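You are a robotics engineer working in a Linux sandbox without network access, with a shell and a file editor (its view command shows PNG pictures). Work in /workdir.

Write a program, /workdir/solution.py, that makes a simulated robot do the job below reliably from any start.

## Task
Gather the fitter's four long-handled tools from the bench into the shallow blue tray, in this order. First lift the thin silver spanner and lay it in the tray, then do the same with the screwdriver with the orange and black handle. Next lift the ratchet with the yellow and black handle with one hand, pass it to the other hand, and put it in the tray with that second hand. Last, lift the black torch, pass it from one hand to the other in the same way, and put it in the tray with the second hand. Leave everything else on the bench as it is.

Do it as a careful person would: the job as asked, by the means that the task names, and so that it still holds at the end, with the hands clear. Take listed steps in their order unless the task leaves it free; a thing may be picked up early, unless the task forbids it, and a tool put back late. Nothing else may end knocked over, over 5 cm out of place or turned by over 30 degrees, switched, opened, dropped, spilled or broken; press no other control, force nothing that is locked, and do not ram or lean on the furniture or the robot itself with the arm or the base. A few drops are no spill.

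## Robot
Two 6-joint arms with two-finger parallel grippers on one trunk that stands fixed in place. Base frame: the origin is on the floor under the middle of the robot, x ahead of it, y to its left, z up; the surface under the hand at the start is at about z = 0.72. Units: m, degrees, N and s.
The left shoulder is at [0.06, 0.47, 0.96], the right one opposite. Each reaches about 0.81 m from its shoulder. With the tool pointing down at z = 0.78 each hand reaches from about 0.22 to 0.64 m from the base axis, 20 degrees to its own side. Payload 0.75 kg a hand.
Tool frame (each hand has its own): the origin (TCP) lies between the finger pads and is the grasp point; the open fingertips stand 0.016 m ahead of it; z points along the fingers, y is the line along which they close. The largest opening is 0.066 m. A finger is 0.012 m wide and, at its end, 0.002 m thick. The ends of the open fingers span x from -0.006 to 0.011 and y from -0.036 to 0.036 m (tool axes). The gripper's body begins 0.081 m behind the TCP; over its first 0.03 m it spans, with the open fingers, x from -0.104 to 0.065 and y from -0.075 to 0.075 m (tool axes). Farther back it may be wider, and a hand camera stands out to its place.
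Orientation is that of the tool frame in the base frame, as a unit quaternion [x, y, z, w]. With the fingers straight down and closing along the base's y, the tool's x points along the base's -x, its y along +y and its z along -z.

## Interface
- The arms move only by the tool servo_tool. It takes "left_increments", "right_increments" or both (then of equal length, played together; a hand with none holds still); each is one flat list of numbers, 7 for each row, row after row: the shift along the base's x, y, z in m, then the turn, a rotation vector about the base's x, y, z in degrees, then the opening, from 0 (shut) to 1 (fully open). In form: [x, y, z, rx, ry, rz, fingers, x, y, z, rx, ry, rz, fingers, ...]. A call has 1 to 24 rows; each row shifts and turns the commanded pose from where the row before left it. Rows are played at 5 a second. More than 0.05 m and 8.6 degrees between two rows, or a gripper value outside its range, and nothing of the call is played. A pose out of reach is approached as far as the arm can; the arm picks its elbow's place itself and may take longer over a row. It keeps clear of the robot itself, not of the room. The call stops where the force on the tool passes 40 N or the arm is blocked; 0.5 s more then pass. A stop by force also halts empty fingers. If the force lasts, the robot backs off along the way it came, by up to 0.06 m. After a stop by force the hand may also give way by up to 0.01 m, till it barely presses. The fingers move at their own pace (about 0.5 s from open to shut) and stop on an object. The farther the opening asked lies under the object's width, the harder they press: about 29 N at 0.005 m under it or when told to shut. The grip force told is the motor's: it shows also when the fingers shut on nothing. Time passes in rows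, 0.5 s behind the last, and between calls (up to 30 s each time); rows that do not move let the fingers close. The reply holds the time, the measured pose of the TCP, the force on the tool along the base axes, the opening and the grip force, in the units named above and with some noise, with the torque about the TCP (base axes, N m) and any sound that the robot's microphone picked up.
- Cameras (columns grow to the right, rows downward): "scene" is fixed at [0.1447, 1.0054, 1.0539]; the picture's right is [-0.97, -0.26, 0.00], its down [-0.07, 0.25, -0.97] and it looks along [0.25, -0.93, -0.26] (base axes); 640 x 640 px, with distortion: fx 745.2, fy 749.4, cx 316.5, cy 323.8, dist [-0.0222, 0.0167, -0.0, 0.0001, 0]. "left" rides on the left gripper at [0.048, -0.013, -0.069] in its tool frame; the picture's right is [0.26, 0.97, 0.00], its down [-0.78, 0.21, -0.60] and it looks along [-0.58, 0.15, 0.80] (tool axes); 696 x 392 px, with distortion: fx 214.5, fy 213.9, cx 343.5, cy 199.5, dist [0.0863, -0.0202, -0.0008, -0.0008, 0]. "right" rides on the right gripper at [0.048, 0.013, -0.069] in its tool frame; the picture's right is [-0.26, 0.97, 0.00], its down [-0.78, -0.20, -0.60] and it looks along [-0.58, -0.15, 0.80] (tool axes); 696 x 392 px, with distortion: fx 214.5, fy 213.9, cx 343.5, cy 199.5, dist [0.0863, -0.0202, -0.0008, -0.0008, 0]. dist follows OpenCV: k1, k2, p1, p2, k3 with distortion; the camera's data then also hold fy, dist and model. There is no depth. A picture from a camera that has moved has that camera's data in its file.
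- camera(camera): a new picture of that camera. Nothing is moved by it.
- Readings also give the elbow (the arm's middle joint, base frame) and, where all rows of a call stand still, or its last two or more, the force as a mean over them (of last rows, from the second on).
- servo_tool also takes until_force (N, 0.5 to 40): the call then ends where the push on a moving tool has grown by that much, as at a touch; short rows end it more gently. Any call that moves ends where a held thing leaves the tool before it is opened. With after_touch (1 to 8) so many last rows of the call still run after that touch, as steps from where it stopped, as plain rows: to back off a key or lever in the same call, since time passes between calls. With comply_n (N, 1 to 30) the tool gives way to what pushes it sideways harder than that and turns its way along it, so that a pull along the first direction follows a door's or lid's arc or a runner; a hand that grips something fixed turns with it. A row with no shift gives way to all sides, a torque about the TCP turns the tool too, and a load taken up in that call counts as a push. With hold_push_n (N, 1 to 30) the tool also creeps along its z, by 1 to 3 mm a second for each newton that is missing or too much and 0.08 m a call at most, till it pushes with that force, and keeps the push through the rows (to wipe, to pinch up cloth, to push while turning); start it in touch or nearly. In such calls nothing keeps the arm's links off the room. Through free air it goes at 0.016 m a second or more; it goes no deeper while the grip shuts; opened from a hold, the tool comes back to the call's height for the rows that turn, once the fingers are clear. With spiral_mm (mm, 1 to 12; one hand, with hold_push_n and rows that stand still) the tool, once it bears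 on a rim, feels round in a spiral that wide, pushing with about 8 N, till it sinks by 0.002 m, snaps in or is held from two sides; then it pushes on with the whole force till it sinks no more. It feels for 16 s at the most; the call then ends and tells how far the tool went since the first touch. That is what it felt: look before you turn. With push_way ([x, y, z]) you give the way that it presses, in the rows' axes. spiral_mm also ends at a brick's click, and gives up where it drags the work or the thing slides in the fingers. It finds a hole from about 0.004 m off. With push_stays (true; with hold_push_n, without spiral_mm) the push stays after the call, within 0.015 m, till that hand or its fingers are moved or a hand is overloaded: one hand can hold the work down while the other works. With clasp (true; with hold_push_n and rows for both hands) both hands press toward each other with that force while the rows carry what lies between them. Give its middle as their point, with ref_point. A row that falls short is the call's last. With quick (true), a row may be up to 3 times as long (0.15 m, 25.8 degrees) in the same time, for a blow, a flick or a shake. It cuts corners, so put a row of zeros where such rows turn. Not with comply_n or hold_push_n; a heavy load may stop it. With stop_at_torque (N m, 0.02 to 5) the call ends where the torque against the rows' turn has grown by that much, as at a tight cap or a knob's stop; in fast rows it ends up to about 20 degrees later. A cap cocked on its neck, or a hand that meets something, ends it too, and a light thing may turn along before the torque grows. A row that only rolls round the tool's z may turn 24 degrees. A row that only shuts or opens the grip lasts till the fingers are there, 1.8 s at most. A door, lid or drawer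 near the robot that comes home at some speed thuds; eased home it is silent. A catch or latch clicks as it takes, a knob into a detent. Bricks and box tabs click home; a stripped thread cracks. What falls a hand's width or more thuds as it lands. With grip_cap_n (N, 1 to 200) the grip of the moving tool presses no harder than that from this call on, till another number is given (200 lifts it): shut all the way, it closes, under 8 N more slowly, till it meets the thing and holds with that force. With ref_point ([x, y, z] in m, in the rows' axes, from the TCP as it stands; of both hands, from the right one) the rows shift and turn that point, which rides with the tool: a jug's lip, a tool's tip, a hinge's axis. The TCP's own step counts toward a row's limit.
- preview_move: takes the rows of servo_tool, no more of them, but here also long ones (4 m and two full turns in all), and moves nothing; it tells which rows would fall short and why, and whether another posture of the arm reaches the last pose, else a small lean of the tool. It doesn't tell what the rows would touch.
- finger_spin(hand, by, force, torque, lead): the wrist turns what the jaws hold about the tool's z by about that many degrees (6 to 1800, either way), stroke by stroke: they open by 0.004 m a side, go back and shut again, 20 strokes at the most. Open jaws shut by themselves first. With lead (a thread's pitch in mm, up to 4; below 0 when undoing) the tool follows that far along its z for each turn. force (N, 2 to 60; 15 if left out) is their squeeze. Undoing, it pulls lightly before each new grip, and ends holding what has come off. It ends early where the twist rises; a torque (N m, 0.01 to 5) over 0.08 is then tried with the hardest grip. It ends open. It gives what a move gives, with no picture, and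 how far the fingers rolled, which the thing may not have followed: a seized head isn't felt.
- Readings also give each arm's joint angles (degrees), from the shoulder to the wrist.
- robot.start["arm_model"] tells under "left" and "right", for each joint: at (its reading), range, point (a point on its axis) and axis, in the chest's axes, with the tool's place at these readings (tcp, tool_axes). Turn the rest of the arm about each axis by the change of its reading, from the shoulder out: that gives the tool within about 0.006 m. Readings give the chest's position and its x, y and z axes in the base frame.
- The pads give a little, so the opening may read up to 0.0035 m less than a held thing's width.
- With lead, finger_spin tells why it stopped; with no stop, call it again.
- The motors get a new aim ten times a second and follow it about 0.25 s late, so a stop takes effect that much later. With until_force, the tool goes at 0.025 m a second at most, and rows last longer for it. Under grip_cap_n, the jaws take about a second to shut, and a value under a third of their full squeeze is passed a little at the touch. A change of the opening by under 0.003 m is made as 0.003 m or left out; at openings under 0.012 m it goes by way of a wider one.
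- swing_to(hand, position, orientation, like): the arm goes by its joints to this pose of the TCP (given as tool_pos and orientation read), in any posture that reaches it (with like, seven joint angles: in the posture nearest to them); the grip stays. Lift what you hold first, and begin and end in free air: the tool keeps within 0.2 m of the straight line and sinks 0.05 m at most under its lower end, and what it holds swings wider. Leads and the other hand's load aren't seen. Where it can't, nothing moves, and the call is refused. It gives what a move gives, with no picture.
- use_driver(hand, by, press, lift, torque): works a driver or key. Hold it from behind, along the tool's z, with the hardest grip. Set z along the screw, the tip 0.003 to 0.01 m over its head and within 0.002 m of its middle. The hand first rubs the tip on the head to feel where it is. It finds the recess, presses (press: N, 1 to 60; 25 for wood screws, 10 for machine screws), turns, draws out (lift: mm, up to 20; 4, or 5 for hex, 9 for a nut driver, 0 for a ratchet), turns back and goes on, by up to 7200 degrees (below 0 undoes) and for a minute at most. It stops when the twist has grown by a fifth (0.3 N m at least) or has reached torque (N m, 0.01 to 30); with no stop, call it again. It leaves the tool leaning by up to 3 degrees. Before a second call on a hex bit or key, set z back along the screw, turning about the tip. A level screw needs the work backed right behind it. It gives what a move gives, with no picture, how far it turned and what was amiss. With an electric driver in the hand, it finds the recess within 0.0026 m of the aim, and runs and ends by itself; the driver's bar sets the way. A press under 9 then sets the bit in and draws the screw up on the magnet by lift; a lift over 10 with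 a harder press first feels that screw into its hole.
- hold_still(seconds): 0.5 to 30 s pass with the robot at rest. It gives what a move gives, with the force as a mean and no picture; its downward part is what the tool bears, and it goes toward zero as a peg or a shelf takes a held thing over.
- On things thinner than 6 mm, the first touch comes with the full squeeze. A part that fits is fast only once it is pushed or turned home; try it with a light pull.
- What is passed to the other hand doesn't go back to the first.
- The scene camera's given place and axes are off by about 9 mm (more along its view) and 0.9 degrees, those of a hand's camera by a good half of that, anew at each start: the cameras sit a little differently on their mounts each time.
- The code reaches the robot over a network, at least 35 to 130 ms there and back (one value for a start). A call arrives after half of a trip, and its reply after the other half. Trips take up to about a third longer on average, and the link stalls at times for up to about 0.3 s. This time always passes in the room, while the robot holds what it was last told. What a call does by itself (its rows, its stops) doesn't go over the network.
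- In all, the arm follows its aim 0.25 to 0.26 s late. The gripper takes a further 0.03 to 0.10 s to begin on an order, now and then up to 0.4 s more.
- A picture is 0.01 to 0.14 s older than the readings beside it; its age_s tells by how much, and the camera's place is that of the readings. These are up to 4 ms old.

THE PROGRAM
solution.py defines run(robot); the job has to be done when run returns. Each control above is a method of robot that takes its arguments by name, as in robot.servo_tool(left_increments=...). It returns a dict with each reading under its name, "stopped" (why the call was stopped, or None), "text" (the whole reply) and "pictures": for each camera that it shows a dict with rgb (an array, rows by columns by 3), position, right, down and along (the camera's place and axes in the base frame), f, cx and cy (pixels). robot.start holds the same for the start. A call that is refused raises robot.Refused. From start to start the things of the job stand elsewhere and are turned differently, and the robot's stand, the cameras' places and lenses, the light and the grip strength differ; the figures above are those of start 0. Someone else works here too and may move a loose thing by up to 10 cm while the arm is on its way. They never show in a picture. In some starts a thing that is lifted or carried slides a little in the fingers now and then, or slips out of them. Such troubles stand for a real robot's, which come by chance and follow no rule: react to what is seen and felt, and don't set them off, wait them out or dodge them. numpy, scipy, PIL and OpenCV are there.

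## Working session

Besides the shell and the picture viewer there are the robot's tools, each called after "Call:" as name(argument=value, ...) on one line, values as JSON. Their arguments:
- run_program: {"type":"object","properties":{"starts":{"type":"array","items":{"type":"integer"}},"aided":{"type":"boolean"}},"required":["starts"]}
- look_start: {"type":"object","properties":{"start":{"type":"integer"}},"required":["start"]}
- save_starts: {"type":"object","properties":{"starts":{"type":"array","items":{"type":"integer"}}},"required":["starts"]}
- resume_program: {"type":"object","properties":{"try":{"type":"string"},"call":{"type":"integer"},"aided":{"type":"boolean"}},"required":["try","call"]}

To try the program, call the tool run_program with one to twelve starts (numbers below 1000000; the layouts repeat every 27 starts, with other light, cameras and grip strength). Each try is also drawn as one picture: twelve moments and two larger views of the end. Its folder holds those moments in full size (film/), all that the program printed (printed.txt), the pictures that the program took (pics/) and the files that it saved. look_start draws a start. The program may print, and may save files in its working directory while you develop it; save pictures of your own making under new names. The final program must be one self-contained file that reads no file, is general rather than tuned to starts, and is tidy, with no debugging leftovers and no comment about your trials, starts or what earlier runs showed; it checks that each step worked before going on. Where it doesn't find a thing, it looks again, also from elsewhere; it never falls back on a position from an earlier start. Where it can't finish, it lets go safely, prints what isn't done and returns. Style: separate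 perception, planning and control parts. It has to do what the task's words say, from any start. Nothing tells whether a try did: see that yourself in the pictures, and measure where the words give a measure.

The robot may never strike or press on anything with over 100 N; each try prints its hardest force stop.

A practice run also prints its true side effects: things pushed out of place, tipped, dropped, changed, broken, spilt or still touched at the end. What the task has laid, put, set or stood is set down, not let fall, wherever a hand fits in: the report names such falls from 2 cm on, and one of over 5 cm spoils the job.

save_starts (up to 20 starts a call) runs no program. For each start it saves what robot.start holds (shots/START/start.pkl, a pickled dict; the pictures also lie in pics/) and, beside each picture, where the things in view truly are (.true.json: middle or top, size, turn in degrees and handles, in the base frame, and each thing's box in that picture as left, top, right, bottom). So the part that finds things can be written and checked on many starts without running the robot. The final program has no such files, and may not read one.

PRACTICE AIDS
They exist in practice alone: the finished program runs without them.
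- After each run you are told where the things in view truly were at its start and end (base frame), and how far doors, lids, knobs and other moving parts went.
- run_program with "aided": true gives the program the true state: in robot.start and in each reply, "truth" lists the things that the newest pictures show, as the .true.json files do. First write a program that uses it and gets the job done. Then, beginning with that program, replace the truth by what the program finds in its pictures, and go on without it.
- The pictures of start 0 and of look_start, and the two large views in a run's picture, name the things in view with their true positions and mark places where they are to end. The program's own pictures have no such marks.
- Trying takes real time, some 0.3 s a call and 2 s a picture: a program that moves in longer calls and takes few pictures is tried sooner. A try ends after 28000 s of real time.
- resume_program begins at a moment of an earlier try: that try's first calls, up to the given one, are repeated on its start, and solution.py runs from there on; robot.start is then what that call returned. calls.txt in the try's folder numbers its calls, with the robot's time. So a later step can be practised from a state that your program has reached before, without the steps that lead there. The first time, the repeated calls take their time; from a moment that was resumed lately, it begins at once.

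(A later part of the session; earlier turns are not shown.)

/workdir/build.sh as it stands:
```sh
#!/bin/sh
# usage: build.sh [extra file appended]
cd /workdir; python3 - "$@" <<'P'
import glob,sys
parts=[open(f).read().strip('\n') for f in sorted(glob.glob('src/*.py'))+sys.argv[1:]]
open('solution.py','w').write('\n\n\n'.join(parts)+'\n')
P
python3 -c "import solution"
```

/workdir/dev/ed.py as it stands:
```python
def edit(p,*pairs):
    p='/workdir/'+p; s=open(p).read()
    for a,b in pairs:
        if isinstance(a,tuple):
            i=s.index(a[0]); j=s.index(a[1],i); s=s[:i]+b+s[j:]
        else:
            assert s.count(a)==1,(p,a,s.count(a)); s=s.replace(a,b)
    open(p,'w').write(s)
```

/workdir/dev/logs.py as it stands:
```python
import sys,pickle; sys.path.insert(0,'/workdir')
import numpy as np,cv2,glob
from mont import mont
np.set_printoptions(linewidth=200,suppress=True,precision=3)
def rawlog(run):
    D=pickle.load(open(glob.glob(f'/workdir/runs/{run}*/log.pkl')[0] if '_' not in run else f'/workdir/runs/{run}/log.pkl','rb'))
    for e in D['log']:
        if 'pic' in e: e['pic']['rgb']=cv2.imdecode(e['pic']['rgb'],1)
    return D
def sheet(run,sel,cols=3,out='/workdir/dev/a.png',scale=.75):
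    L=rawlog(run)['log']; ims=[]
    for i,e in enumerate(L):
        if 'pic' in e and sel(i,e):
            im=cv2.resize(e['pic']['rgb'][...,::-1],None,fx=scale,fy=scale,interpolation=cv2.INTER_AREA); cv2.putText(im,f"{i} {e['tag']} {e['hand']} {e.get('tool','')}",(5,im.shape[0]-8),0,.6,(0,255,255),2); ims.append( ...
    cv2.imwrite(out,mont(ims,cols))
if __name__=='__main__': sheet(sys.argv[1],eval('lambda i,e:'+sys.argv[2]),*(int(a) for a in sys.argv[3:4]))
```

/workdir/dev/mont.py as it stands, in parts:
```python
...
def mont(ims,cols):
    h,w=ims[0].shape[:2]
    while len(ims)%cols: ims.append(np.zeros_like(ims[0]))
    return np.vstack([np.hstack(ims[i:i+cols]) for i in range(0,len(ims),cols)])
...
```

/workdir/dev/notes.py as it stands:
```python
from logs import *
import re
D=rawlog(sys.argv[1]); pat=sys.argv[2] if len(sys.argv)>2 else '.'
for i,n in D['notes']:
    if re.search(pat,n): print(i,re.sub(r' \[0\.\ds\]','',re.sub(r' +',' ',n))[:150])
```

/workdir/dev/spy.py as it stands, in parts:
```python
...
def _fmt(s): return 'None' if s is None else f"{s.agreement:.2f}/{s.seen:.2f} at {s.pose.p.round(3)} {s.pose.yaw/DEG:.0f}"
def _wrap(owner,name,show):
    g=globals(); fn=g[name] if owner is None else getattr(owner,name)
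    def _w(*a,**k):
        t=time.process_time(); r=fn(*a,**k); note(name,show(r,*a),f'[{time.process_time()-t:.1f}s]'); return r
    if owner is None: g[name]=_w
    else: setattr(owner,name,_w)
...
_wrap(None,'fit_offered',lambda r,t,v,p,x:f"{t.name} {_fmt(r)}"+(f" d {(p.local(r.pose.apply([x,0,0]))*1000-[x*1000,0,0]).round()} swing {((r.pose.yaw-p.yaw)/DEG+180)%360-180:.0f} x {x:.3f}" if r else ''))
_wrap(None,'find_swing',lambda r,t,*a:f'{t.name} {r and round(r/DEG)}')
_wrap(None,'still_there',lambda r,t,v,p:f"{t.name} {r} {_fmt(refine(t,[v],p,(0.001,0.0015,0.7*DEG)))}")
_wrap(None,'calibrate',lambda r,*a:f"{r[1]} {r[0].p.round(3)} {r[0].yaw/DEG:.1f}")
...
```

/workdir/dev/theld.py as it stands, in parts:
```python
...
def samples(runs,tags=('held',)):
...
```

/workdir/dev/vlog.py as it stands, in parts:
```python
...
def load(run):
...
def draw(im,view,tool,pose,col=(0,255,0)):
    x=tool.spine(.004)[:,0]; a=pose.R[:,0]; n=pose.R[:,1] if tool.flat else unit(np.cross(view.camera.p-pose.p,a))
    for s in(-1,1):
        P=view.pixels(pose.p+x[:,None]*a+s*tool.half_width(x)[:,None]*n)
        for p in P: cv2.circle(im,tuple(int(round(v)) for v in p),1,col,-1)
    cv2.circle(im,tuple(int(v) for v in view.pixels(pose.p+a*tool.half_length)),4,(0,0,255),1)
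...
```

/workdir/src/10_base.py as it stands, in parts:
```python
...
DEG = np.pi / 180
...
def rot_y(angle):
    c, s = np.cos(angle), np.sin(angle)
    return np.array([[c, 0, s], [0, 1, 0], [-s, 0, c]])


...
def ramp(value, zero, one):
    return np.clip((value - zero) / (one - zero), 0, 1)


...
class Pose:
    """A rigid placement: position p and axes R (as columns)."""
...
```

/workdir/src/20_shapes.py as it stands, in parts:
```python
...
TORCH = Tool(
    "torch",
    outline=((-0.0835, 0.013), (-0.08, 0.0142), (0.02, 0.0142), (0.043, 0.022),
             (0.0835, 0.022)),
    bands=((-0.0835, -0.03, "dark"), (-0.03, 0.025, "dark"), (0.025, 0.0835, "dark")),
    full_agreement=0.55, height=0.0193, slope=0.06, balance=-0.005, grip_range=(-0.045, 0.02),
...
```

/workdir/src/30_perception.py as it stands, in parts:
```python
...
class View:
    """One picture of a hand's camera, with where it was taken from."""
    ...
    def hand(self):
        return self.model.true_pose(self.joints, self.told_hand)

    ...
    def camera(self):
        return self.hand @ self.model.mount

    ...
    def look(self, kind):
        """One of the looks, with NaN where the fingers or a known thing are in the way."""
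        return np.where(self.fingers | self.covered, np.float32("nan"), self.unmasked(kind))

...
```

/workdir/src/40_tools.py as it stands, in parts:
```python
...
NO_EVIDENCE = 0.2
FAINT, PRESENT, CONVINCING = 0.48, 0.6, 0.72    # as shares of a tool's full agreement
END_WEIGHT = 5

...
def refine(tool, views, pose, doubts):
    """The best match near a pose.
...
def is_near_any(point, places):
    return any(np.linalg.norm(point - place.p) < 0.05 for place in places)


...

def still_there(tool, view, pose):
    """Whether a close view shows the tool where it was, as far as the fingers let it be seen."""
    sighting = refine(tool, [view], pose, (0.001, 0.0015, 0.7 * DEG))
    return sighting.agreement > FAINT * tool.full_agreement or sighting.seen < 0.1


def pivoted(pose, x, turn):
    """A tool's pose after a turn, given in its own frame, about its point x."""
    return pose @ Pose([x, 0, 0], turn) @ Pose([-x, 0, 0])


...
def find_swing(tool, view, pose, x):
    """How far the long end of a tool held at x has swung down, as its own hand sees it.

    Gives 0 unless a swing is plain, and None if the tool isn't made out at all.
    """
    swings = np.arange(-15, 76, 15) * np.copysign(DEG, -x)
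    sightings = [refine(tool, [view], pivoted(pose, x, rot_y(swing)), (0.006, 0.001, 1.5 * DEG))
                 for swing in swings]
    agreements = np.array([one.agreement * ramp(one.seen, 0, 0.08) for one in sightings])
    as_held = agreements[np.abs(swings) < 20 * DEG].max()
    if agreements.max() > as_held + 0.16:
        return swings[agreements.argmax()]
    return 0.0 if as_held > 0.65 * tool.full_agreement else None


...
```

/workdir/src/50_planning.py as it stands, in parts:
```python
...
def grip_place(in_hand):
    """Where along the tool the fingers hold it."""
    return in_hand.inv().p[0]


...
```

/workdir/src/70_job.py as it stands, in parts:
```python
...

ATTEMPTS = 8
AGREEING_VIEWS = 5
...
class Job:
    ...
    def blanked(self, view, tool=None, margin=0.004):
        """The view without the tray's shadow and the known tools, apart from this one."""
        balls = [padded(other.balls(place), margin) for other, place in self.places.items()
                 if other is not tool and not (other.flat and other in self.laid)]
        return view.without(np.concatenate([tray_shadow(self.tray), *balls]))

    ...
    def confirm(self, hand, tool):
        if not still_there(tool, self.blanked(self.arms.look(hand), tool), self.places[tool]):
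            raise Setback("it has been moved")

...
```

View /tmp/m207.png

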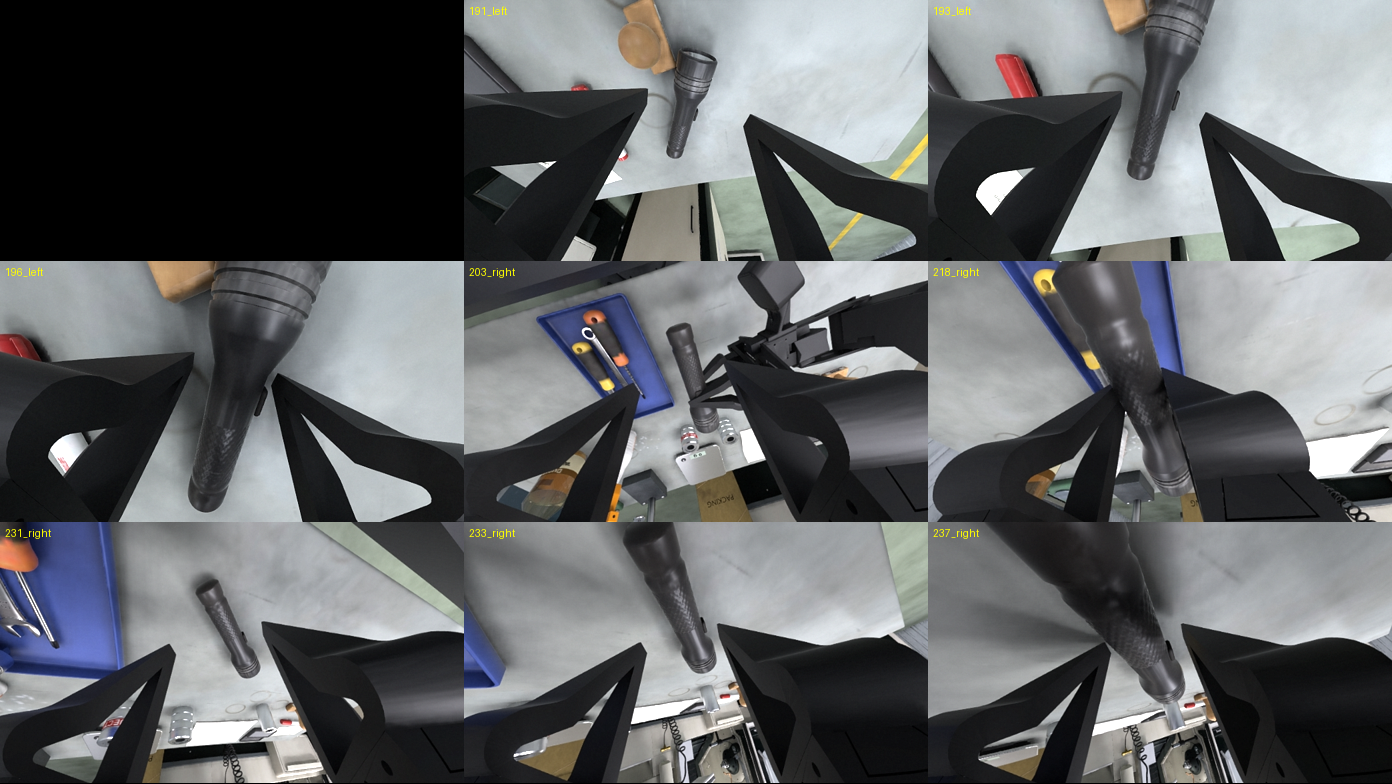

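```bash
cd /workdir/dev && python3 - <<'P'
from ed import edit
edit('src/40_tools.py',
("""FAINT, PRESENT, CONVINCING = 0.48, 0.6, 0.72    # as shares of a tool's full agreement
""","""SHADED, FAINT, PRESENT, CONVINCING = 0.33, 0.48, 0.6, 0.72      # shares of a tool's full agreement
"""),
("def still_there(tool, view, pose):","def still_there(tool, view, pose, share):"),
("sighting.agreement > FAINT * tool.full_agreement or","sighting.agreement > share * tool.full_agreement or"))
edit('src/70_job.py',
("ATTEMPTS = 8","ATTEMPTS = 10"),
("""        if not still_there(tool, self.blanked(self.arms.look(hand), tool), self.places[tool]):
""","""        \"\"\"Less is asked of a tool found again after a doubt; the hand's shadow may hide it.\"\"\"
        place = self.places[tool]
        share = SHADED if is_near_any(place.p, self.false_leads[tool]) else FAINT
        if not still_there(tool, self.blanked(self.arms.look(hand), tool), place, share):
"""))
edit('dev/spy.py',("lambda r,t,v,p:f\"{t.name} {r} {_fmt(refine","lambda r,t,v,p,s:f\"{t.name} {r} {_fmt(refine"),
("_wrap(None,'find_swing',lambda r,t,*a:f'{t.name} {r and round(r/DEG)}')",
"_wrap(None,'find_swing',lambda r,t,v,p,x:f'{t.name} {r and round(r/DEG)} x {x:.3f} '+' '.join(f'{s.agreement:.2f}/{s.seen:.2f}' for s in (refine(t,[v],pivoted(p,x,rot_y(w)),(0.006,0.001,1.5*DEG)) for w in np.arange(-15,76,15)*np.copysign(DEG,-x))))"))
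P
cd .. && grep -n "FAINT" src/*.py && awk 'length>100' src/*.py; ./build.sh dev/spy.py && echo built
```

```text
src/40_tools.py:4:SHADED, FAINT, PRESENT, CONVINCING = 0.33, 0.48, 0.6, 0.72      # shares of a tool's full agreement
src/70_job.py:274:        share = SHADED if is_near_any(place.p, self.false_leads[tool]) else FAINT
built
```

Call:
run_program(starts=[207], aided=true)

```text
start 207: the program ran to its end; ended at 411 s after 198 calls; force stops 0; side effects: none; picture: runs/040_start207/film.png
truly, at the start (base frame, m): spanner middle [0.341, -0.318, 0.724], turned 132.0 degrees; work tray top [0.325, -0.089, 0.722], turned 180.0 degrees; cross screwdriver middle [0.279, 0.477, 0.735], turned -88.0 degrees; ratchet middle [0.33, 0.157, 0.736], turned -96.0 degrees; work tray middle [0.325, -0.089, 0.731], turned 180.0 degrees; torch middle [0.454, 0.599, 0.742], turned -131.0 degrees; cleaner spray bottle trigger middle [0.504, -0.163, 0.9], turned to -0.0 degrees (shut 0.0, open 20.0); cleaner spray bottle middle [0.52, -0.19, 0.832], turned -60.0 degrees; metal sleeve middle [0.56, 0.341, 0.755], turned -90.0 degrees; rubber stamp middle [0.53, 0.461, 0.759], turned -80.0 degrees; red-taped reject bush middle [0.58, -0.01, 0.756], turned -90.0 degrees; oil bottle cap middle [0.53, -0.359, 0.897], turned -90.0 degrees; grooved bush middle [0.6, 0.11, 0.756], turned -90.0 degrees; way oil bottle middle [0.53, -0.359, 0.811], turned -90.0 degrees; marker pen middle [0.655, 0.55, 0.729], turned -96.0 degrees; parts scale tare button middle [0.704, -0.065, 0.739], slid to -0.0 (shut 0.0, open 0.002)
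truly, at the end (base frame, m): spanner middle [0.306, -0.105, 0.728], turned 0.0 degrees; work tray top [0.325, -0.086, 0.722], turned 179.0 degrees; cross screwdriver middle [0.308, -0.08, 0.739], turned -3.0 degrees; ratchet middle [0.343, -0.129, 0.736], turned -1.0 degrees; work tray middle [0.325, -0.086, 0.731], turned 179.0 degrees; torch middle [0.352, -0.039, 0.739], turned 3.0 degrees; oil bottle cap middle [0.53, -0.359, 0.897], turned -90.0 degrees; way oil bottle middle [0.53, -0.359, 0.811], turned -90.0 degrees; cleaner spray bottle trigger middle [0.504, -0.163, 0.9], turned to -0.0 degrees (shut 0.0, open 20.0); rubber stamp middle [0.53, 0.461, 0.759], turned -80.0 degrees; cleaner spray bottle middle [0.52, -0.19, 0.832], turned -60.0 degrees; metal sleeve middle [0.56, 0.341, 0.755], turned -90.0 degrees
truly, parts that move: cleaner spray bottle trigger turns from 0 (shut) to 20 (open) degrees: -0 at the start, -0 to -0 on the way, -0 at the end; parts scale tare button slides from 0 (shut) to 2 (open) mm: -0 at the start, -0 to -0 on the way, -0 at the end; gauge plunger slides from 0 (shut) to 14 (open) mm: -0 at the start, -0 to -0 on the way, -0 at the end; press ram slides from 0 (shut) to 19 (open) mm: 0 at the start, 0 to 0 on the way, 0 at the end; press lever turns from 0 (shut) to 58 (open) degrees: -0 at the start, -0 to -0 on the way, -0 at the end
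The spanner: it has been moved.
All four lie in the tray.
```

```bash
cd /workdir && cat > solution.py <<'P'
import numpy as np
def run(robot):
    r=robot.camera(camera='right')
    s=robot.hold_still(seconds=0.5)
    print(s['right_tool_pos'],s['right_orientation'],s['right_opening'])
    for t in r['truth']:
        if 'torch' in t['name']: print(t)
P
```

```text
(no output)
```

Call:
resume_program(try="runs/039_start207", call=181, aided=true)

```text
start 207: the program ran to its end; ended at 380 s after 2 calls; force stops 0; side effects: torch is still touched; picture: runs/041_start207/film.png
truly, at the start (base frame, m): spanner middle [0.341, -0.318, 0.724], turned 132.0 degrees; work tray top [0.325, -0.089, 0.722], turned 180.0 degrees; cross screwdriver middle [0.279, 0.477, 0.735], turned -88.0 degrees; ratchet middle [0.33, 0.157, 0.736], turned -96.0 degrees; work tray middle [0.325, -0.089, 0.731], turned 180.0 degrees; torch middle [0.454, 0.599, 0.742], turned -131.0 degrees; cleaner spray bottle trigger middle [0.504, -0.163, 0.9], turned to -0.0 degrees (shut 0.0, open 20.0); cleaner spray bottle middle [0.52, -0.19, 0.832], turned -60.0 degrees; metal sleeve middle [0.56, 0.341, 0.755], turned -90.0 degrees; rubber stamp middle [0.53, 0.461, 0.759], turned -80.0 degrees; red-taped reject bush middle [0.58, -0.01, 0.756], turned -90.0 degrees; oil bottle cap middle [0.53, -0.359, 0.897], turned -90.0 degrees; grooved bush middle [0.6, 0.11, 0.756], turned -90.0 degrees; way oil bottle middle [0.53, -0.359, 0.811], turned -90.0 degrees; marker pen middle [0.655, 0.55, 0.729], turned -96.0 degrees; parts scale tare button middle [0.704, -0.065, 0.739], slid to -0.0 (shut 0.0, open 0.002)
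truly, at the end (base frame, m): spanner middle [0.313, -0.103, 0.728], turned 1.0 degrees; work tray top [0.325, -0.086, 0.722], turned 180.0 degrees; cross screwdriver middle [0.308, -0.076, 0.739], turned -1.0 degrees; ratchet middle [0.346, -0.131, 0.736], turned 0.0 degrees; work tray middle [0.325, -0.086, 0.731], turned 180.0 degrees; torch middle [0.347, -0.045, 0.859], turned -3.0 degrees; cleaner spray bottle trigger middle [0.504, -0.163, 0.9], turned to -0.0 degrees (shut 0.0, open 20.0); cleaner spray bottle middle [0.52, -0.19, 0.832], turned -60.0 degrees; red-taped reject bush middle [0.58, -0.01, 0.756], turned -90.0 degrees; grooved bush middle [0.6, 0.11, 0.756], turned -90.0 degrees; rubber stamp middle [0.536, 0.457, 0.759], turned -85.0 degrees; oil bottle cap middle [0.53, -0.359, 0.897], turned -90.0 degrees; way oil bottle middle [0.53, -0.359, 0.811], turned -90.0 degrees; metal sleeve middle [0.56, 0.341, 0.755], turned -90.0 degrees; parts scale tare button middle [0.704, -0.065, 0.739], slid to -0.0 (shut 0.0, open 0.002)
truly, parts that move: cleaner spray bottle trigger turns from 0 (shut) to 20 (open) degrees: -0 at the start, -0 to -0 on the way, -0 at the end; parts scale tare button slides from 0 (shut) to 2 (open) mm: -0 at the start, -0 to -0 on the way, -0 at the end; gauge plunger slides from 0 (shut) to 14 (open) mm: -0 at the start, -0 to -0 on the way, -0 at the end; press ram slides from 0 (shut) to 19 (open) mm: 0 at the start, 0 to 0 on the way, 0 at the end
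[0.329, -0.0521, 0.8578] [-0.021, 1.0, -0.007, 0.018] 0.0265
{'name': 'torch', 'centre': [0.347, -0.045, 0.859], 'size': [0.167, 0.044, 0.044], 'yaw': -3.0, 'tilt': 69, 'foot_top_z': [0.828, 0.891], 'handles': [[0.324, -0.048, 0.857]]}
```

```bash
cd /workdir && ./build.sh && cd dev && cat ../runs/039_start207/pics/218_right.json; python3 notes.py 040_start207 'find_swing|fit_offered|still_there'; cat theld5.py
```

```text
{"position": [0.2792, -0.0406, 0.9245], "right": [0.2173, 0.9761, -0.0049], "down": [0.7619, -0.1665, 0.6259], "along": [0.6101, -0.1397, -0.7799], "f": 214.5, "cx": 343.5, "cy": 199.5, "fy": 213.9, "dist": [0.0863, -0.0202, -0.0008, -0.0008, 0], "model": "radial", "age_s": 0.042}49 still_there spanner True 0.43/0.54 at [ 0.352 -0.318 0.724] 131
53 still_there spanner False -0.01/0.52 at [ 0.352 -0.316 0.724] 131
62 still_there spanner True 0.44/0.61 at [ 0.28 -0.276 0.724] 127
66 still_there spanner True 0.46/0.54 at [ 0.281 -0.278 0.724] 127
89 still_there screwdriver True 0.60/0.86 at [0.273 0.482 0.732] -88
92 still_there screwdriver True 0.52/0.82 at [0.273 0.482 0.732] -88
96 find_swing screwdriver 0.0 x -0.029 0.35/0.26 0.66/0.25 0.39/0.22 0.38/0.22 0.38/0.24 0.16/0.07 0.27/0.25 [1.0s]
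114 still_there ratchet True 0.64/0.66 at [0.331 0.165 0.732] -97
117 still_there ratchet True 0.61/0.64 at [0.331 0.165 0.732] -96
123 fit_offered ratchet 0.62/0.86 at [0.336 0.054 0.883] -175 d [-2. 8. -0.] swing 6 x 0.019
135 find_swing ratchet 0.0 x 0.049 0.48/0.20 0.41/0.19 0.45/0.16 0.43/0.12 0.54/0.07 0.26/0.02 -0.02/0.37
155 still_there torch True 0.52/0.88 at [0.446 0.608 0.739] -129
158 still_there torch True 0.40/0.81 at [0.446 0.605 0.739] -129
164 fit_offered torch 0.67/0.76 at [0.333 0.055 0.879] -2 d [ 1. -7. -0.] swing -1 x 0.012
177 find_swing torch 0.0 x -0.020 0.43/0.27 0.62/0.23 0.47/0.21 0.56/0.21 0.44/0.10 0.26/0.10 0.01/0.43
from theld import *
out=[]
for run,i,t,v,g,tr in samples(sys.argv[1:],tags=('held','confirm_grip')):
    if t.flat: continue
    B=v.hand@g; ts=np.nan
    if tr:
        d=B.R.T@(np.array(tr['centre'])-tr['handles'][0]); ts=np.arctan2(-d[2],d[0])/DEG
    S=np.arange(-75,76,15)
    R=[refine(t,[v],v.hand@swing(g,a*DEG),(.006,.001,1.5*DEG)) for a in S]
    out.append((t.name,run[-11:],i,int(g.R[0,0]>0),ts,np.array([r.agreement for r in R]),np.array([r.seen for r in R])))
pickle.dump(out,open('/tmp/held5.pkl','wb'))
```

```bash
cd /workdir/dev && cat theld.py; cat > /tmp/sw.py <<'P'
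import sys,json; sys.path.insert(0,'/workdir/dev')
from vlog import *
D,M,E,tray=load('040_start207')
e=[e for e in E if e['tag']=='confirm_grip' and e['tool']=='torch'][0]
for x in E[:e['i']+3]:
    if x['hand']=='right': x['view'].white
g=Pose(*e['load'][1:]); print(g.p,g.R)
pic=json.load(open('/workdir/runs/039_start207/pics/218_right.json')); pic['rgb']=cv2.imread('/workdir/runs/039_start207/pics/218_right.png')[...,::-1].copy()
v=View(pic,M['right'],e['view'].joints,0.0265)
ims=[]
for view in (e['view'],v):
    pose=view.hand@g; x=grip_place(g)
    S=[refine(TORCH,[view],pivoted(pose,x,rot_y(w)),(0.006,0.001,1.5*DEG)) for w in np.arange(-15,76,15)*np.copysign(DEG,-x)]
    print([f'{s.agreement:.2f}/{s.seen:.2f}' for s in S], view.white)
    b=int(np.argmax([s.agreement*ramp(s.seen,0,.08) for s in S]))
    im=np.clip(view.rgb[...,::-1]*1.6,0,255).astype(np.uint8).copy(); draw(im,view,TORCH,S[1].pose); draw(im,view,TORCH,S[b].pose,(0,0,255)); ims.append(im)
cv2.imwrite('/tmp/ov.png',mont(ims,2))
P
python3 /tmp/sw.py
```

```text
from logs import *
from solution import *
import os,time
NAME={'spanner':'spanner','screwdriver':'cross screwdriver','ratchet':'ratchet','torch':'torch'}
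BY={t.name:t for t in TOOLS}
def samples(runs,tags=('held',)):
    for run in runs:
        D=rawlog(run); M={h:ArmModel(h,D['start']) for h in HANDS}
        for h in HANDS: M[h].offsets=D['models'][h][0]; M[h].mount=Pose(*D['models'][h][1:])
        for i,e in enumerate(D['log']):
            if e['tag']=='call': continue
            h=e['hand']; r=e['reading']; v=View(e['pic'],M[h],joints_of(h,r),r[h+'_opening'])
            if e['tag'] not in tags:
                if e['tag'] in('inspect','survey'): v.white
                continue
            yield run,i,BY[e['tool']],v,Pose(*e['load'][1:]),next((t for t in e['truth'] if t['name']==NAME[e['tool']]),None)
def swing(g,a):
    p=Pose([grip_place(g),0,0]); return g@p@Pose(R=rot_y(a))@p.inv()
if __name__=='__main__':
    ims=[]
    for run,i,t,v,g,tr in samples(sys.argv[1:]):
        S=np.arange(-75,76,15)
        R=[refine(t,[v],v.hand@swing(g,a*DEG),(.006,.001,1.5*DEG)) for a in S]
        print(run[-2:],i,t.name[:3],'f',int(g.R[0,0]>0),'p%4.0f'%(np.arcsin(g.R[2,0])/DEG),' '.join('%3.0f/%2.0f'%(r.agreement*100,r.seen*10) for r in R),S[np.argmax([r.score for r in R])])
        im=v.rgb[...,::-1].copy(); s=R[5]
        x=t.spine(.005); 
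        for sd in(-1,1):
            for p in v.pixels(s.pose.apply(x+np.outer(t.half_width(x[:,0]),[0,sd,0]))): cv2.circle(im,tuple(int(a) for a in p),1,(0,255,0),-1)
        im=im[:,170:520].copy(); cv2.putText(im,f'{run[-2:]} {i}',(5,380),0,.8,(0,255,255),2); ims.append(cv2.resize(im,None,fx=.7,fy=.7,interpolation=cv2.INTER_AREA))
    cv2.imwrite('a.png',mont(ims,7))
[-0.02   0.     0.001] [[-1.     0.     0.003]
 [-0.     1.     0.   ]
 [-0.003  0.    -1.   ]]
['0.41/0.26', '0.62/0.23', '0.47/0.21', '0.56/0.21', '0.47/0.12', '0.25/0.10', '0.01/0.42'] [108.322 109.932 110.358]
['0.36/0.26', '0.62/0.23', '0.48/0.21', '0.56/0.21', '0.45/0.10', '0.17/0.11', '-0.01/0.40'] [122.613 124.376 124.969]
```

View /tmp/ov.png

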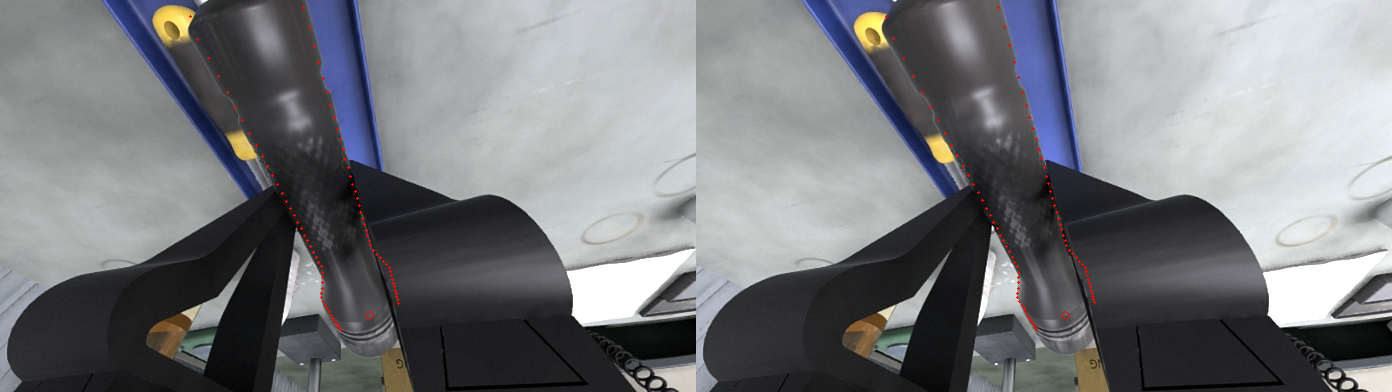

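```bash
cd /workdir/dev && grep -n "def centred" -A12 ../src/50_planning.py; grep -n "def plan_taking" -A22 ../src/50_planning.py; grep -n "def grips_at" -A8 ../src/50_planning.py; cat >> /tmp/sw.py <<'P'
for dx in (-.006,0,.006):
  for dz in (-.004,-.002,0,.002,.004):
    for pit in (-5,0,5):
        gg=Pose([dx,0,dz])@g@Pose([x,0,0],rot_y(pit*DEG))@Pose([-x,0,0]); pose=v.hand@gg; xx=grip_place(gg)
        S=[refine(TORCH,[v],pivoted(pose,xx,rot_y(w)),(0.006,0.001,1.5*DEG)) for w in np.arange(-15,76,15)*np.copysign(DEG,-xx)]
        A=np.array([s.agreement*ramp(s.seen,0,.08) for s in S])
        print(dx,dz,pit,A.round(2),'ALARM' if A.max()>A[:3].max()+.16 else '', round(A[3:].max()-A[:3].max(),2))
P
python3 /tmp/sw.py | tail -45
```

```text
245:def centred(in_hand):
246-    """A tool's pose in the hand once the fingers have shut and lined it up between them."""
247-    along = unit(in_hand.R[:, 0] * [1, 0, 1])
248-    across = np.array([0, np.sign(in_hand.R[1, 1]), 0])
249-    return Pose(in_hand.p * [1, 0, 1], np.c_[along, across, np.cross(along, across)])
250-
251-
252-def swung(in_hand, swing):
253-    """The grip after a swing, as far as a hand at the bench can pitch to make up for it."""
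254-    pitch = np.clip(-np.arcsin(in_hand.R[2, 0]) - swing, -30 * DEG, 30 * DEG)
255-    return grip_at(grip_place(in_hand), in_hand.R[0, 0] > 0, pitch)
256-
257-
395:def plan_taking(taker, tool, pose, grip, giver_balls):
396-    """The grip nearest to the wished one that leaves room beside the giving hand, or None."""
397-    for shift in sorted(np.arange(-0.03, 0.031, 0.001), key=abs):
398-        moved = grip @ Pose([-shift, 0, 0])
399-        x, taking = grip_place(moved), facing(taker, pose, moved)
400-        gaps = [hand_clearance(backed_off(taking, back).local(giver_balls[:, :3]), opening)
401-                - giver_balls[:, 3]
402-                for back in (0, 0.03) for opening in (2 * tool.half_width(x) - 0.004, 0.045)]
403-        if np.min(gaps) > FINGER_GAP and tool.can_be_held_at(x):
404-            return moved
405-    return None
406-
407-
408-def leaves_room(giver, tool, grip):
409-    """Whether the other hand will fit on a tool that is held with this grip."""
410-    balls = hand_balls(facing(giver, Pose(), grip), 2 * tool.half_width(grip_place(grip)))
411-    return plan_taking(OTHER[giver], tool, Pose(), grip_at(tool.pass_grips[1], False, 0.0),
412-                       padded(balls, 0.003)) is not None
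413-
414-
415-# ---- Room in the tray -----------------------------------------------------------------------
416-
417-STATIONS = np.arange(-0.125, 0.126, 0.005)
235:def grips_at(x):
236-    return [(grip_at(x, flipped, pitch), (pitch / (18 * DEG))**2)
237-            for pitch in PITCHES for flipped in (False, True)]
238-
239-
240-def grip_place(in_hand):
241-    """Where along the tool the fingers hold it."""
242-    return in_hand.inv().p[0]
243-
-0.006 -0.004 -5 [ 0.4   0.59  0.43  0.54  0.75  0.33 -0.04] ALARM 0.16
-0.006 -0.004 0 [0.42 0.55 0.59 0.61 0.34 0.09 0.  ]  0.02
-0.006 -0.004 5 [0.54 0.4  0.35 0.66 0.22 0.32 0.02]  0.12
-0.006 -0.002 -5 [ 0.34  0.53  0.42  0.5   0.75  0.36 -0.03] ALARM 0.22
-0.006 -0.002 0 [0.34 0.61 0.68 0.57 0.52 0.15 0.  ]  -0.11
-0.006 -0.002 5 [0.49 0.47 0.54 0.67 0.22 0.35 0.03]  0.14
-0.006 0 -5 [ 0.33  0.49  0.36  0.54  0.73  0.28 -0.01] ALARM 0.23
-0.006 0 0 [0.33 0.62 0.5  0.57 0.86 0.19 0.  ] ALARM 0.24
-0.006 0 5 [0.43 0.55 0.57 0.65 0.16 0.19 0.05]  0.08
-0.006 0.002 -5 [0.31 0.44 0.4  0.39 0.72 0.2  0.01] ALARM 0.28
-0.006 0.002 0 [0.33 0.53 0.43 0.61 0.88 0.2  0.01] ALARM 0.35
-0.006 0.002 5 [0.37 0.58 0.58 0.6  0.31 0.33 0.05]  0.03
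-0.006 0.004 -5 [0.31 0.4  0.51 0.52 0.69 0.21 0.02] ALARM 0.19
-0.006 0.004 0 [0.33 0.45 0.51 0.6  0.83 0.23 0.01] ALARM 0.32
-0.006 0.004 5 [0.35 0.56 0.57 0.56 0.42 0.1  0.05]  -0.02
0 -0.004 -5 [ 0.41  0.6   0.54  0.55  0.76  0.35 -0.04]  0.16
0 -0.004 0 [0.43 0.54 0.58 0.59 0.47 0.1  0.25]  0.01
0 -0.004 5 [0.54 0.43 0.47 0.66 0.26 0.43 0.26]  0.12
0 -0.002 -5 [ 0.37  0.55  0.33  0.48  0.7   0.35 -0.03]  0.14
0 -0.002 0 [0.42 0.61 0.59 0.57 0.47 0.17 0.24]  -0.04
0 -0.002 5 [0.48 0.33 0.54 0.64 0.22 0.29 0.03]  0.1
0 0 -5 [ 0.34  0.46  0.4   0.48  0.76  0.28 -0.01] ALARM 0.3
0 0 0 [ 0.36  0.62  0.48  0.56  0.45  0.17 -0.01]  -0.06
0 0 5 [0.43 0.55 0.52 0.67 0.19 0.27 0.03]  0.12
0 0.002 -5 [0.36 0.44 0.53 0.44 0.72 0.2  0.  ] ALARM 0.19
0 0.002 0 [ 0.34  0.53  0.35  0.61  0.87  0.21 -0.  ] ALARM 0.34
0 0.002 5 [0.4  0.57 0.52 0.61 0.42 0.36 0.03]  0.04
0 0.004 -5 [0.34 0.41 0.49 0.53 0.7  0.2  0.03] ALARM 0.2
0 0.004 0 [0.33 0.44 0.52 0.6  0.84 0.26 0.01] ALARM 0.32
0 0.004 5 [0.35 0.56 0.57 0.59 0.42 0.11 0.06]  0.03
0.006 -0.004 -5 [ 0.42  0.57  0.49  0.57  0.41  0.35 -0.06]  -0.0
0.006 -0.004 0 [0.41 0.55 0.55 0.56 0.52 0.1  0.26]  0.01
0.006 -0.004 5 [0.49 0.45 0.43 0.68 0.25 0.44 0.07] ALARM 0.19
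0.006 -0.002 -5 [ 0.37  0.54  0.38  0.51  0.71  0.31 -0.05] ALARM 0.17
0.006 -0.002 0 [0.39 0.6  0.59 0.57 0.53 0.14 0.28]  -0.04
0.006 -0.002 5 [0.43 0.47 0.49 0.64 0.23 0.37 0.27]  0.14
0.006 0 -5 [ 0.35  0.53  0.48  0.52  0.72  0.21 -0.05] ALARM 0.2
0.006 0 0 [0.35 0.63 0.48 0.57 0.69 0.2  0.24]  0.07
0.006 0 5 [0.43 0.55 0.52 0.62 0.21 0.24 0.29]  0.07
0.006 0.002 -5 [0.35 0.44 0.48 0.48 0.71 0.2  0.01] ALARM 0.23
0.006 0.002 0 [0.36 0.52 0.43 0.61 0.74 0.24 0.25] ALARM 0.22
0.006 0.002 5 [0.38 0.59 0.55 0.61 0.73 0.28 0.04]  0.14
0.006 0.004 -5 [0.34 0.38 0.43 0.55 0.68 0.23 0.02] ALARM 0.26
0.006 0.004 0 [0.37 0.39 0.52 0.58 0.84 0.28 0.  ] ALARM 0.32
0.006 0.004 5 [0.34 0.58 0.59 0.59 0.56 0.15 0.33]  0.01
```

```bash
cd /workdir/dev && ls -la /tmp/held5.pkl; cat > theld6.py <<'P'
from theld import *
out=[]
for run,i,t,v,g,tr in samples(sys.argv[1:],tags=('held','confirm_grip')):
    if t.flat: continue
    B=v.hand@g; ts=np.nan; x=grip_place(g)
    if tr:
        d=B.R.T@(np.array(tr['centre'])-tr['handles'][0]); ts=np.arctan2(-d[2],d[0])/DEG
    for dz in (0,-.002,.002):
        pose=v.hand@Pose([0,0,dz])@g
        R=[refine(t,[v],pivoted(pose,x,rot_y(w)),(.006,.001,1.5*DEG)) for w in np.arange(-15,76,15)*np.copysign(DEG,-x)]
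        out.append((t.name,run,i,int(g.R[0,0]>0),ts*np.sign(-x),dz,np.array([r.agreement for r in R]),np.array([r.seen for r in R])))
pickle.dump(out,open(f'/tmp/held6_{sys.argv[1]}.pkl','wb'))
P
R=$(for d in ../runs/03[1-8]_* ../runs/040_*; do [ -f $d/log.pkl ] && basename $d; done); echo $R | wc -w
A=$(echo $R | tr ' ' '\n' | awk 'NR%2'); B=$(echo $R | tr ' ' '\n' | awk 'NR%2==0')
(python3 theld6.py $A & python3 theld6.py $B; wait); ls /tmp/held6_*
```

```text
-rw-r--r-- 1 agent agent 34226 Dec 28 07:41 /tmp/held5.pkl
42
/tmp/held6_031_start12.pkl
/tmp/held6_031_start13.pkl
```

```bash
cd /workdir/dev && cat > /tmp/a6.py <<'P'
import pickle,glob,numpy as np
np.set_printoptions(linewidth=220,precision=2,suppress=True)
O=sum((pickle.load(open(f,'rb')) for f in glob.glob('/tmp/held6_*.pkl')),[])
for t in('screwdriver','ratchet','torch'):
    A=[o for o in O if o[0]==t]
    print(t,len(A)//3)
    for o in A:
        if o[5]==0 and (abs(o[4])>14 or (o[6]*np.clip(o[7]/.08,0,1))[3:].max()>o[6][:3].max()+.03):
            print('  ',o[1],o[2],'f',o[3],'true %.0f'%o[4],o[6],o[7])
P
python3 /tmp/a6.py
```

```text
screwdriver 63
   033_start12 80 f 1 true 53 [0.13 0.23 0.27 0.39 0.61 0.73 0.51] [0.45 0.43 0.43 0.48 0.45 0.45 0.5 ]
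   033_start16 93 f 0 true 64 [0.29 0.28 0.24 0.18 0.17 0.2  0.33] [0.59 0.62 0.76 0.9  0.88 0.89 0.91]
   033_start6 86 f 0 true 63 [0.27 0.3  0.39 0.38 0.44 0.47 0.36] [0.57 0.57 0.51 0.51 0.45 0.39 0.65]
   033_start6 92 f 0 true 17 [0.34 0.62 0.72 0.59 0.41 0.23 0.09] [0.55 0.5  0.45 0.47 0.49 0.39 0.42]
   034_start13 84 f 1 true 45 [0.23 0.27 0.28 0.51 0.77 0.63 0.47] [0.43 0.44 0.45 0.49 0.48 0.51 0.61]
   034_start6 99 f 0 true 62 [0.35 0.3  0.27 0.27 0.37 0.36 0.32] [0.57 0.6  0.6  0.61 0.58 0.61 0.79]
   035_start9 81 f 0 true 52 [0.31 0.3  0.24 0.3  0.34 0.3  0.46] [0.57 0.61 0.79 0.88 0.91 0.85 0.48]
   033_start13 97 f 0 true 44 [0.36 0.33 0.29 0.31 0.24 0.29 0.25] [0.69 0.78 0.94 0.93 0.9  0.91 0.92]
   033_start5 85 f 1 true 44 [0.18 0.27 0.32 0.59 0.73 0.6  0.37] [0.44 0.44 0.46 0.47 0.49 0.53 0.58]
   033_start9 97 f 0 true 53 [0.32 0.32 0.28 0.31 0.21 0.26 0.15] [0.57 0.61 0.79 0.91 0.89 0.91 0.92]
   034_start16 98 f 1 true 44 [0.2  0.28 0.29 0.48 0.75 0.62 0.4 ] [0.42 0.43 0.44 0.47 0.46 0.49 0.58]
   034_start9 84 f 0 true 53 [0.33 0.32 0.29 0.28 0.2  0.28 0.26] [0.59 0.63 0.79 0.91 0.88 0.84 0.55]
   035_start6 85 f 0 true 43 [0.32 0.25 0.34 0.34 0.42 0.37 0.11] [0.61 0.7  0.55 0.59 0.58 0.64 0.53]
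ratchet 59
   032_start36 211 f 1 true 5 [0.46 0.48 0.42 0.16 0.63 0.2  0.03] [0.21 0.2  0.18 0.12 0.07 0.02 0.49]
   032_start36 279 f 1 true 33 [0.52 0.51 0.68 0.55 0.08 0.1  0.04] [0.12 0.11 0.09 0.07 0.23 0.65 0.65]
   032_start36 281 f 1 true 33 [0.45 0.43 0.57 0.66 0.07 0.07 0.03] [0.12 0.12 0.09 0.07 0.22 0.64 0.7 ]
   032_start41 179 f 1 true 38 [0.26 0.16 0.18 0.18 0.38 0.29 0.19] [0.57 0.76 0.72 0.74 0.75 0.35 0.81]
   032_start41 234 f 1 true 65 [0.31 0.25 0.22 0.18 0.15 0.22 0.35] [0.51 0.51 0.53 0.72 0.71 0.61 0.68]
   037_start15 173 f 1 true 6 [0.3  0.42 0.25 0.46 0.64 0.48 0.26] [0.22 0.22 0.2  0.17 0.08 0.07 0.01]
   038_start4 161 f 1 true -2 [0.46 0.48 0.54 0.52 0.74 0.24 0.14] [0.21 0.19 0.17 0.13 0.07 0.02 0.43]
   032_start40 188 f 1 true 53 [0.48 0.48 0.44 0.57 0.54 0.75 0.1 ] [0.17 0.16 0.13 0.1  0.08 0.02 0.09]
   032_start40 190 f 1 true 53 [0.38 0.42 0.45 0.47 0.56 0.75 0.15] [0.16 0.14 0.13 0.11 0.08 0.02 0.16]
   032_start40 217 f 1 true 15 [0.55 0.67 0.64 0.66 0.1  0.15 0.06] [0.11 0.1  0.08 0.03 0.57 0.7  0.55]
   032_start40 243 f 0 true 7 [0.43 0.69 0.68 0.73 0.73 0.67 0.54] [0.16 0.2  0.21 0.19 0.2  0.22 0.26]
   032_start43 173 f 1 true 53 [0.43 0.43 0.53 0.55 0.6  0.72 0.13] [0.16 0.15 0.13 0.11 0.08 0.02 0.33]
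   032_start43 175 f 1 true 52 [0.41 0.38 0.45 0.51 0.58 0.73 0.12] [0.16 0.15 0.13 0.11 0.08 0.02 0.33]
   032_start43 237 f 1 true 57 [0.44 0.49 0.53 0.51 0.57 0.76 0.82] [0.23 0.2  0.18 0.16 0.13 0.09 0.06]
   032_start43 239 f 1 true 58 [0.43 0.39 0.43 0.42 0.55 0.75 0.28] [0.16 0.2  0.18 0.16 0.13 0.08 0.02]
   033_start13 137 f 1 true -3 [0.46 0.45 0.36 0.27 0.57 0.51 0.09] [0.2  0.15 0.19 0.11 0.07 0.02 0.45]
   033_start9 140 f 1 true -10 [0.5  0.51 0.49 0.5  0.64 0.12 0.16] [0.17 0.15 0.09 0.08 0.07 0.16 0.63]
   036_start2 155 f 1 true 8 [0.4  0.35 0.53 0.68 0.47 0.12 0.23] [0.22 0.2  0.16 0.09 0.06 0.43 0.73]
   040_start207 134 f 1 true -8 [ 0.47  0.45  0.46  0.45  0.63  0.26 -0.04] [0.2  0.19 0.16 0.12 0.07 0.02 0.41]
torch 56
   032_start36 351 f 1 true 23 [0.3  0.41 0.43 0.69 0.62 0.42 0.42] [0.14 0.23 0.32 0.31 0.32 0.37 0.41]
   032_start36 353 f 1 true 23 [0.15 0.34 0.42 0.65 0.62 0.43 0.42] [0.15 0.28 0.29 0.33 0.3  0.38 0.41]
   032_start40 338 f 1 true 26 [0.26 0.38 0.24 0.42 0.48 0.37 0.36] [0.51 0.42 0.46 0.44 0.46 0.42 0.43]
   032_start40 340 f 1 true 26 [0.27 0.35 0.25 0.44 0.41 0.39 0.47] [0.44 0.46 0.47 0.43 0.41 0.38 0.42]
   032_start43 340 f 1 true 17 [0.31 0.42 0.53 0.39 0.4  0.3  0.25] [0.46 0.41 0.45 0.45 0.55 0.77 0.58]
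```

```bash
cd /workdir/dev && cat >> /tmp/a6.py <<'P'
FULL={'screwdriver':.62,'ratchet':.62,'torch':.55}
print()
for lim in(.08,.12,.16,.2):
  for t in('screwdriver','ratchet','torch'):
    A=[o for o in O if o[0]==t and np.isfinite(o[4])]
    def alarm(o):
        a=o[6]*np.clip(o[7]/lim,0,1); h=a[:3].max()
        return a.max()>h+.16 or (t=='screwdriver' and h<=.65*FULL[t])
    lv=[alarm(o) for o in A if abs(o[4])<15]; sw=[alarm(o) for o in A if o[4]>22]
    print(lim,t,'false',sum(lv),'/',len(lv),'hit',sum(sw),'/',len(sw), 'min held seen', np.min([o[7][1] for o in A if abs(o[4])<15]).round(2))
P
python3 /tmp/a6.py | tail -12
```

```text
0.08 screwdriver false 6 / 150 hit 36 / 36 min held seen 0.16
0.08 ratchet false 3 / 144 hit 7 / 30 min held seen 0.07
0.08 torch false 1 / 153 hit 6 / 12 min held seen 0.23
0.12 screwdriver false 6 / 150 hit 36 / 36 min held seen 0.16
0.12 ratchet false 0 / 144 hit 2 / 30 min held seen 0.07
0.12 torch false 0 / 153 hit 6 / 12 min held seen 0.23
0.16 screwdriver false 6 / 150 hit 36 / 36 min held seen 0.16
0.16 ratchet false 0 / 144 hit 1 / 30 min held seen 0.07
0.16 torch false 0 / 153 hit 6 / 12 min held seen 0.23
0.2 screwdriver false 6 / 150 hit 36 / 36 min held seen 0.16
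0.2 ratchet false 0 / 144 hit 1 / 30 min held seen 0.07
0.2 torch false 0 / 153 hit 6 / 12 min held seen 0.23
```

```bash
cd /workdir/dev && cat >> /tmp/a6.py <<'P'
t='screwdriver'; lim=.16
for o in O:
    if o[0]==t and abs(o[4])<15 and alarm(o): print(o[1:6],o[6],o[7])
P
python3 /tmp/a6.py | tail -7
python3 - <<'P'
from ed import edit
edit('src/40_tools.py',("ramp(one.seen, 0, 0.08)","ramp(one.seen, 0, 0.16)"))
P
cd .. && ./build.sh && cp solution.py dev/solution_v3.py; python3 -m pyflakes solution.py 2>/dev/null; awk 'length>100' solution.py
```

```text
0.2 torch false 0 / 153 hit 6 / 12 min held seen 0.23
('036_start9', 121, 0, np.float64(2.104123253653512), -0.002) [0.37 0.36 0.37 0.26 0.24 0.2  0.1 ] [0.71 0.89 0.9  0.86 0.89 0.82 0.81]
('032_start40', 105, 1, np.float64(-2.178442209033762), 0) [0.28 0.35 0.35 0.3  0.29 0.28 0.27] [0.49 0.51 0.51 0.46 0.47 0.53 0.43]
('032_start40', 105, 1, np.float64(-2.178442209033762), -0.002) [0.26 0.34 0.36 0.29 0.29 0.28 0.29] [0.51 0.5  0.49 0.46 0.47 0.51 0.43]
('032_start40', 105, 1, np.float64(-2.178442209033762), 0.002) [0.37 0.37 0.34 0.31 0.27 0.23 0.27] [0.46 0.48 0.51 0.47 0.49 0.5  0.45]
('032_start40', 108, 1, np.float64(-1.8986306957757657), 0) [0.33 0.4  0.34 0.31 0.29 0.21 0.23] [0.56 0.52 0.5  0.46 0.48 0.49 0.42]
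('032_start40', 108, 1, np.float64(-1.8986306957757657), 0.002) [0.39 0.34 0.34 0.34 0.29 0.22 0.25] [0.46 0.52 0.53 0.47 0.49 0.49 0.45]
```

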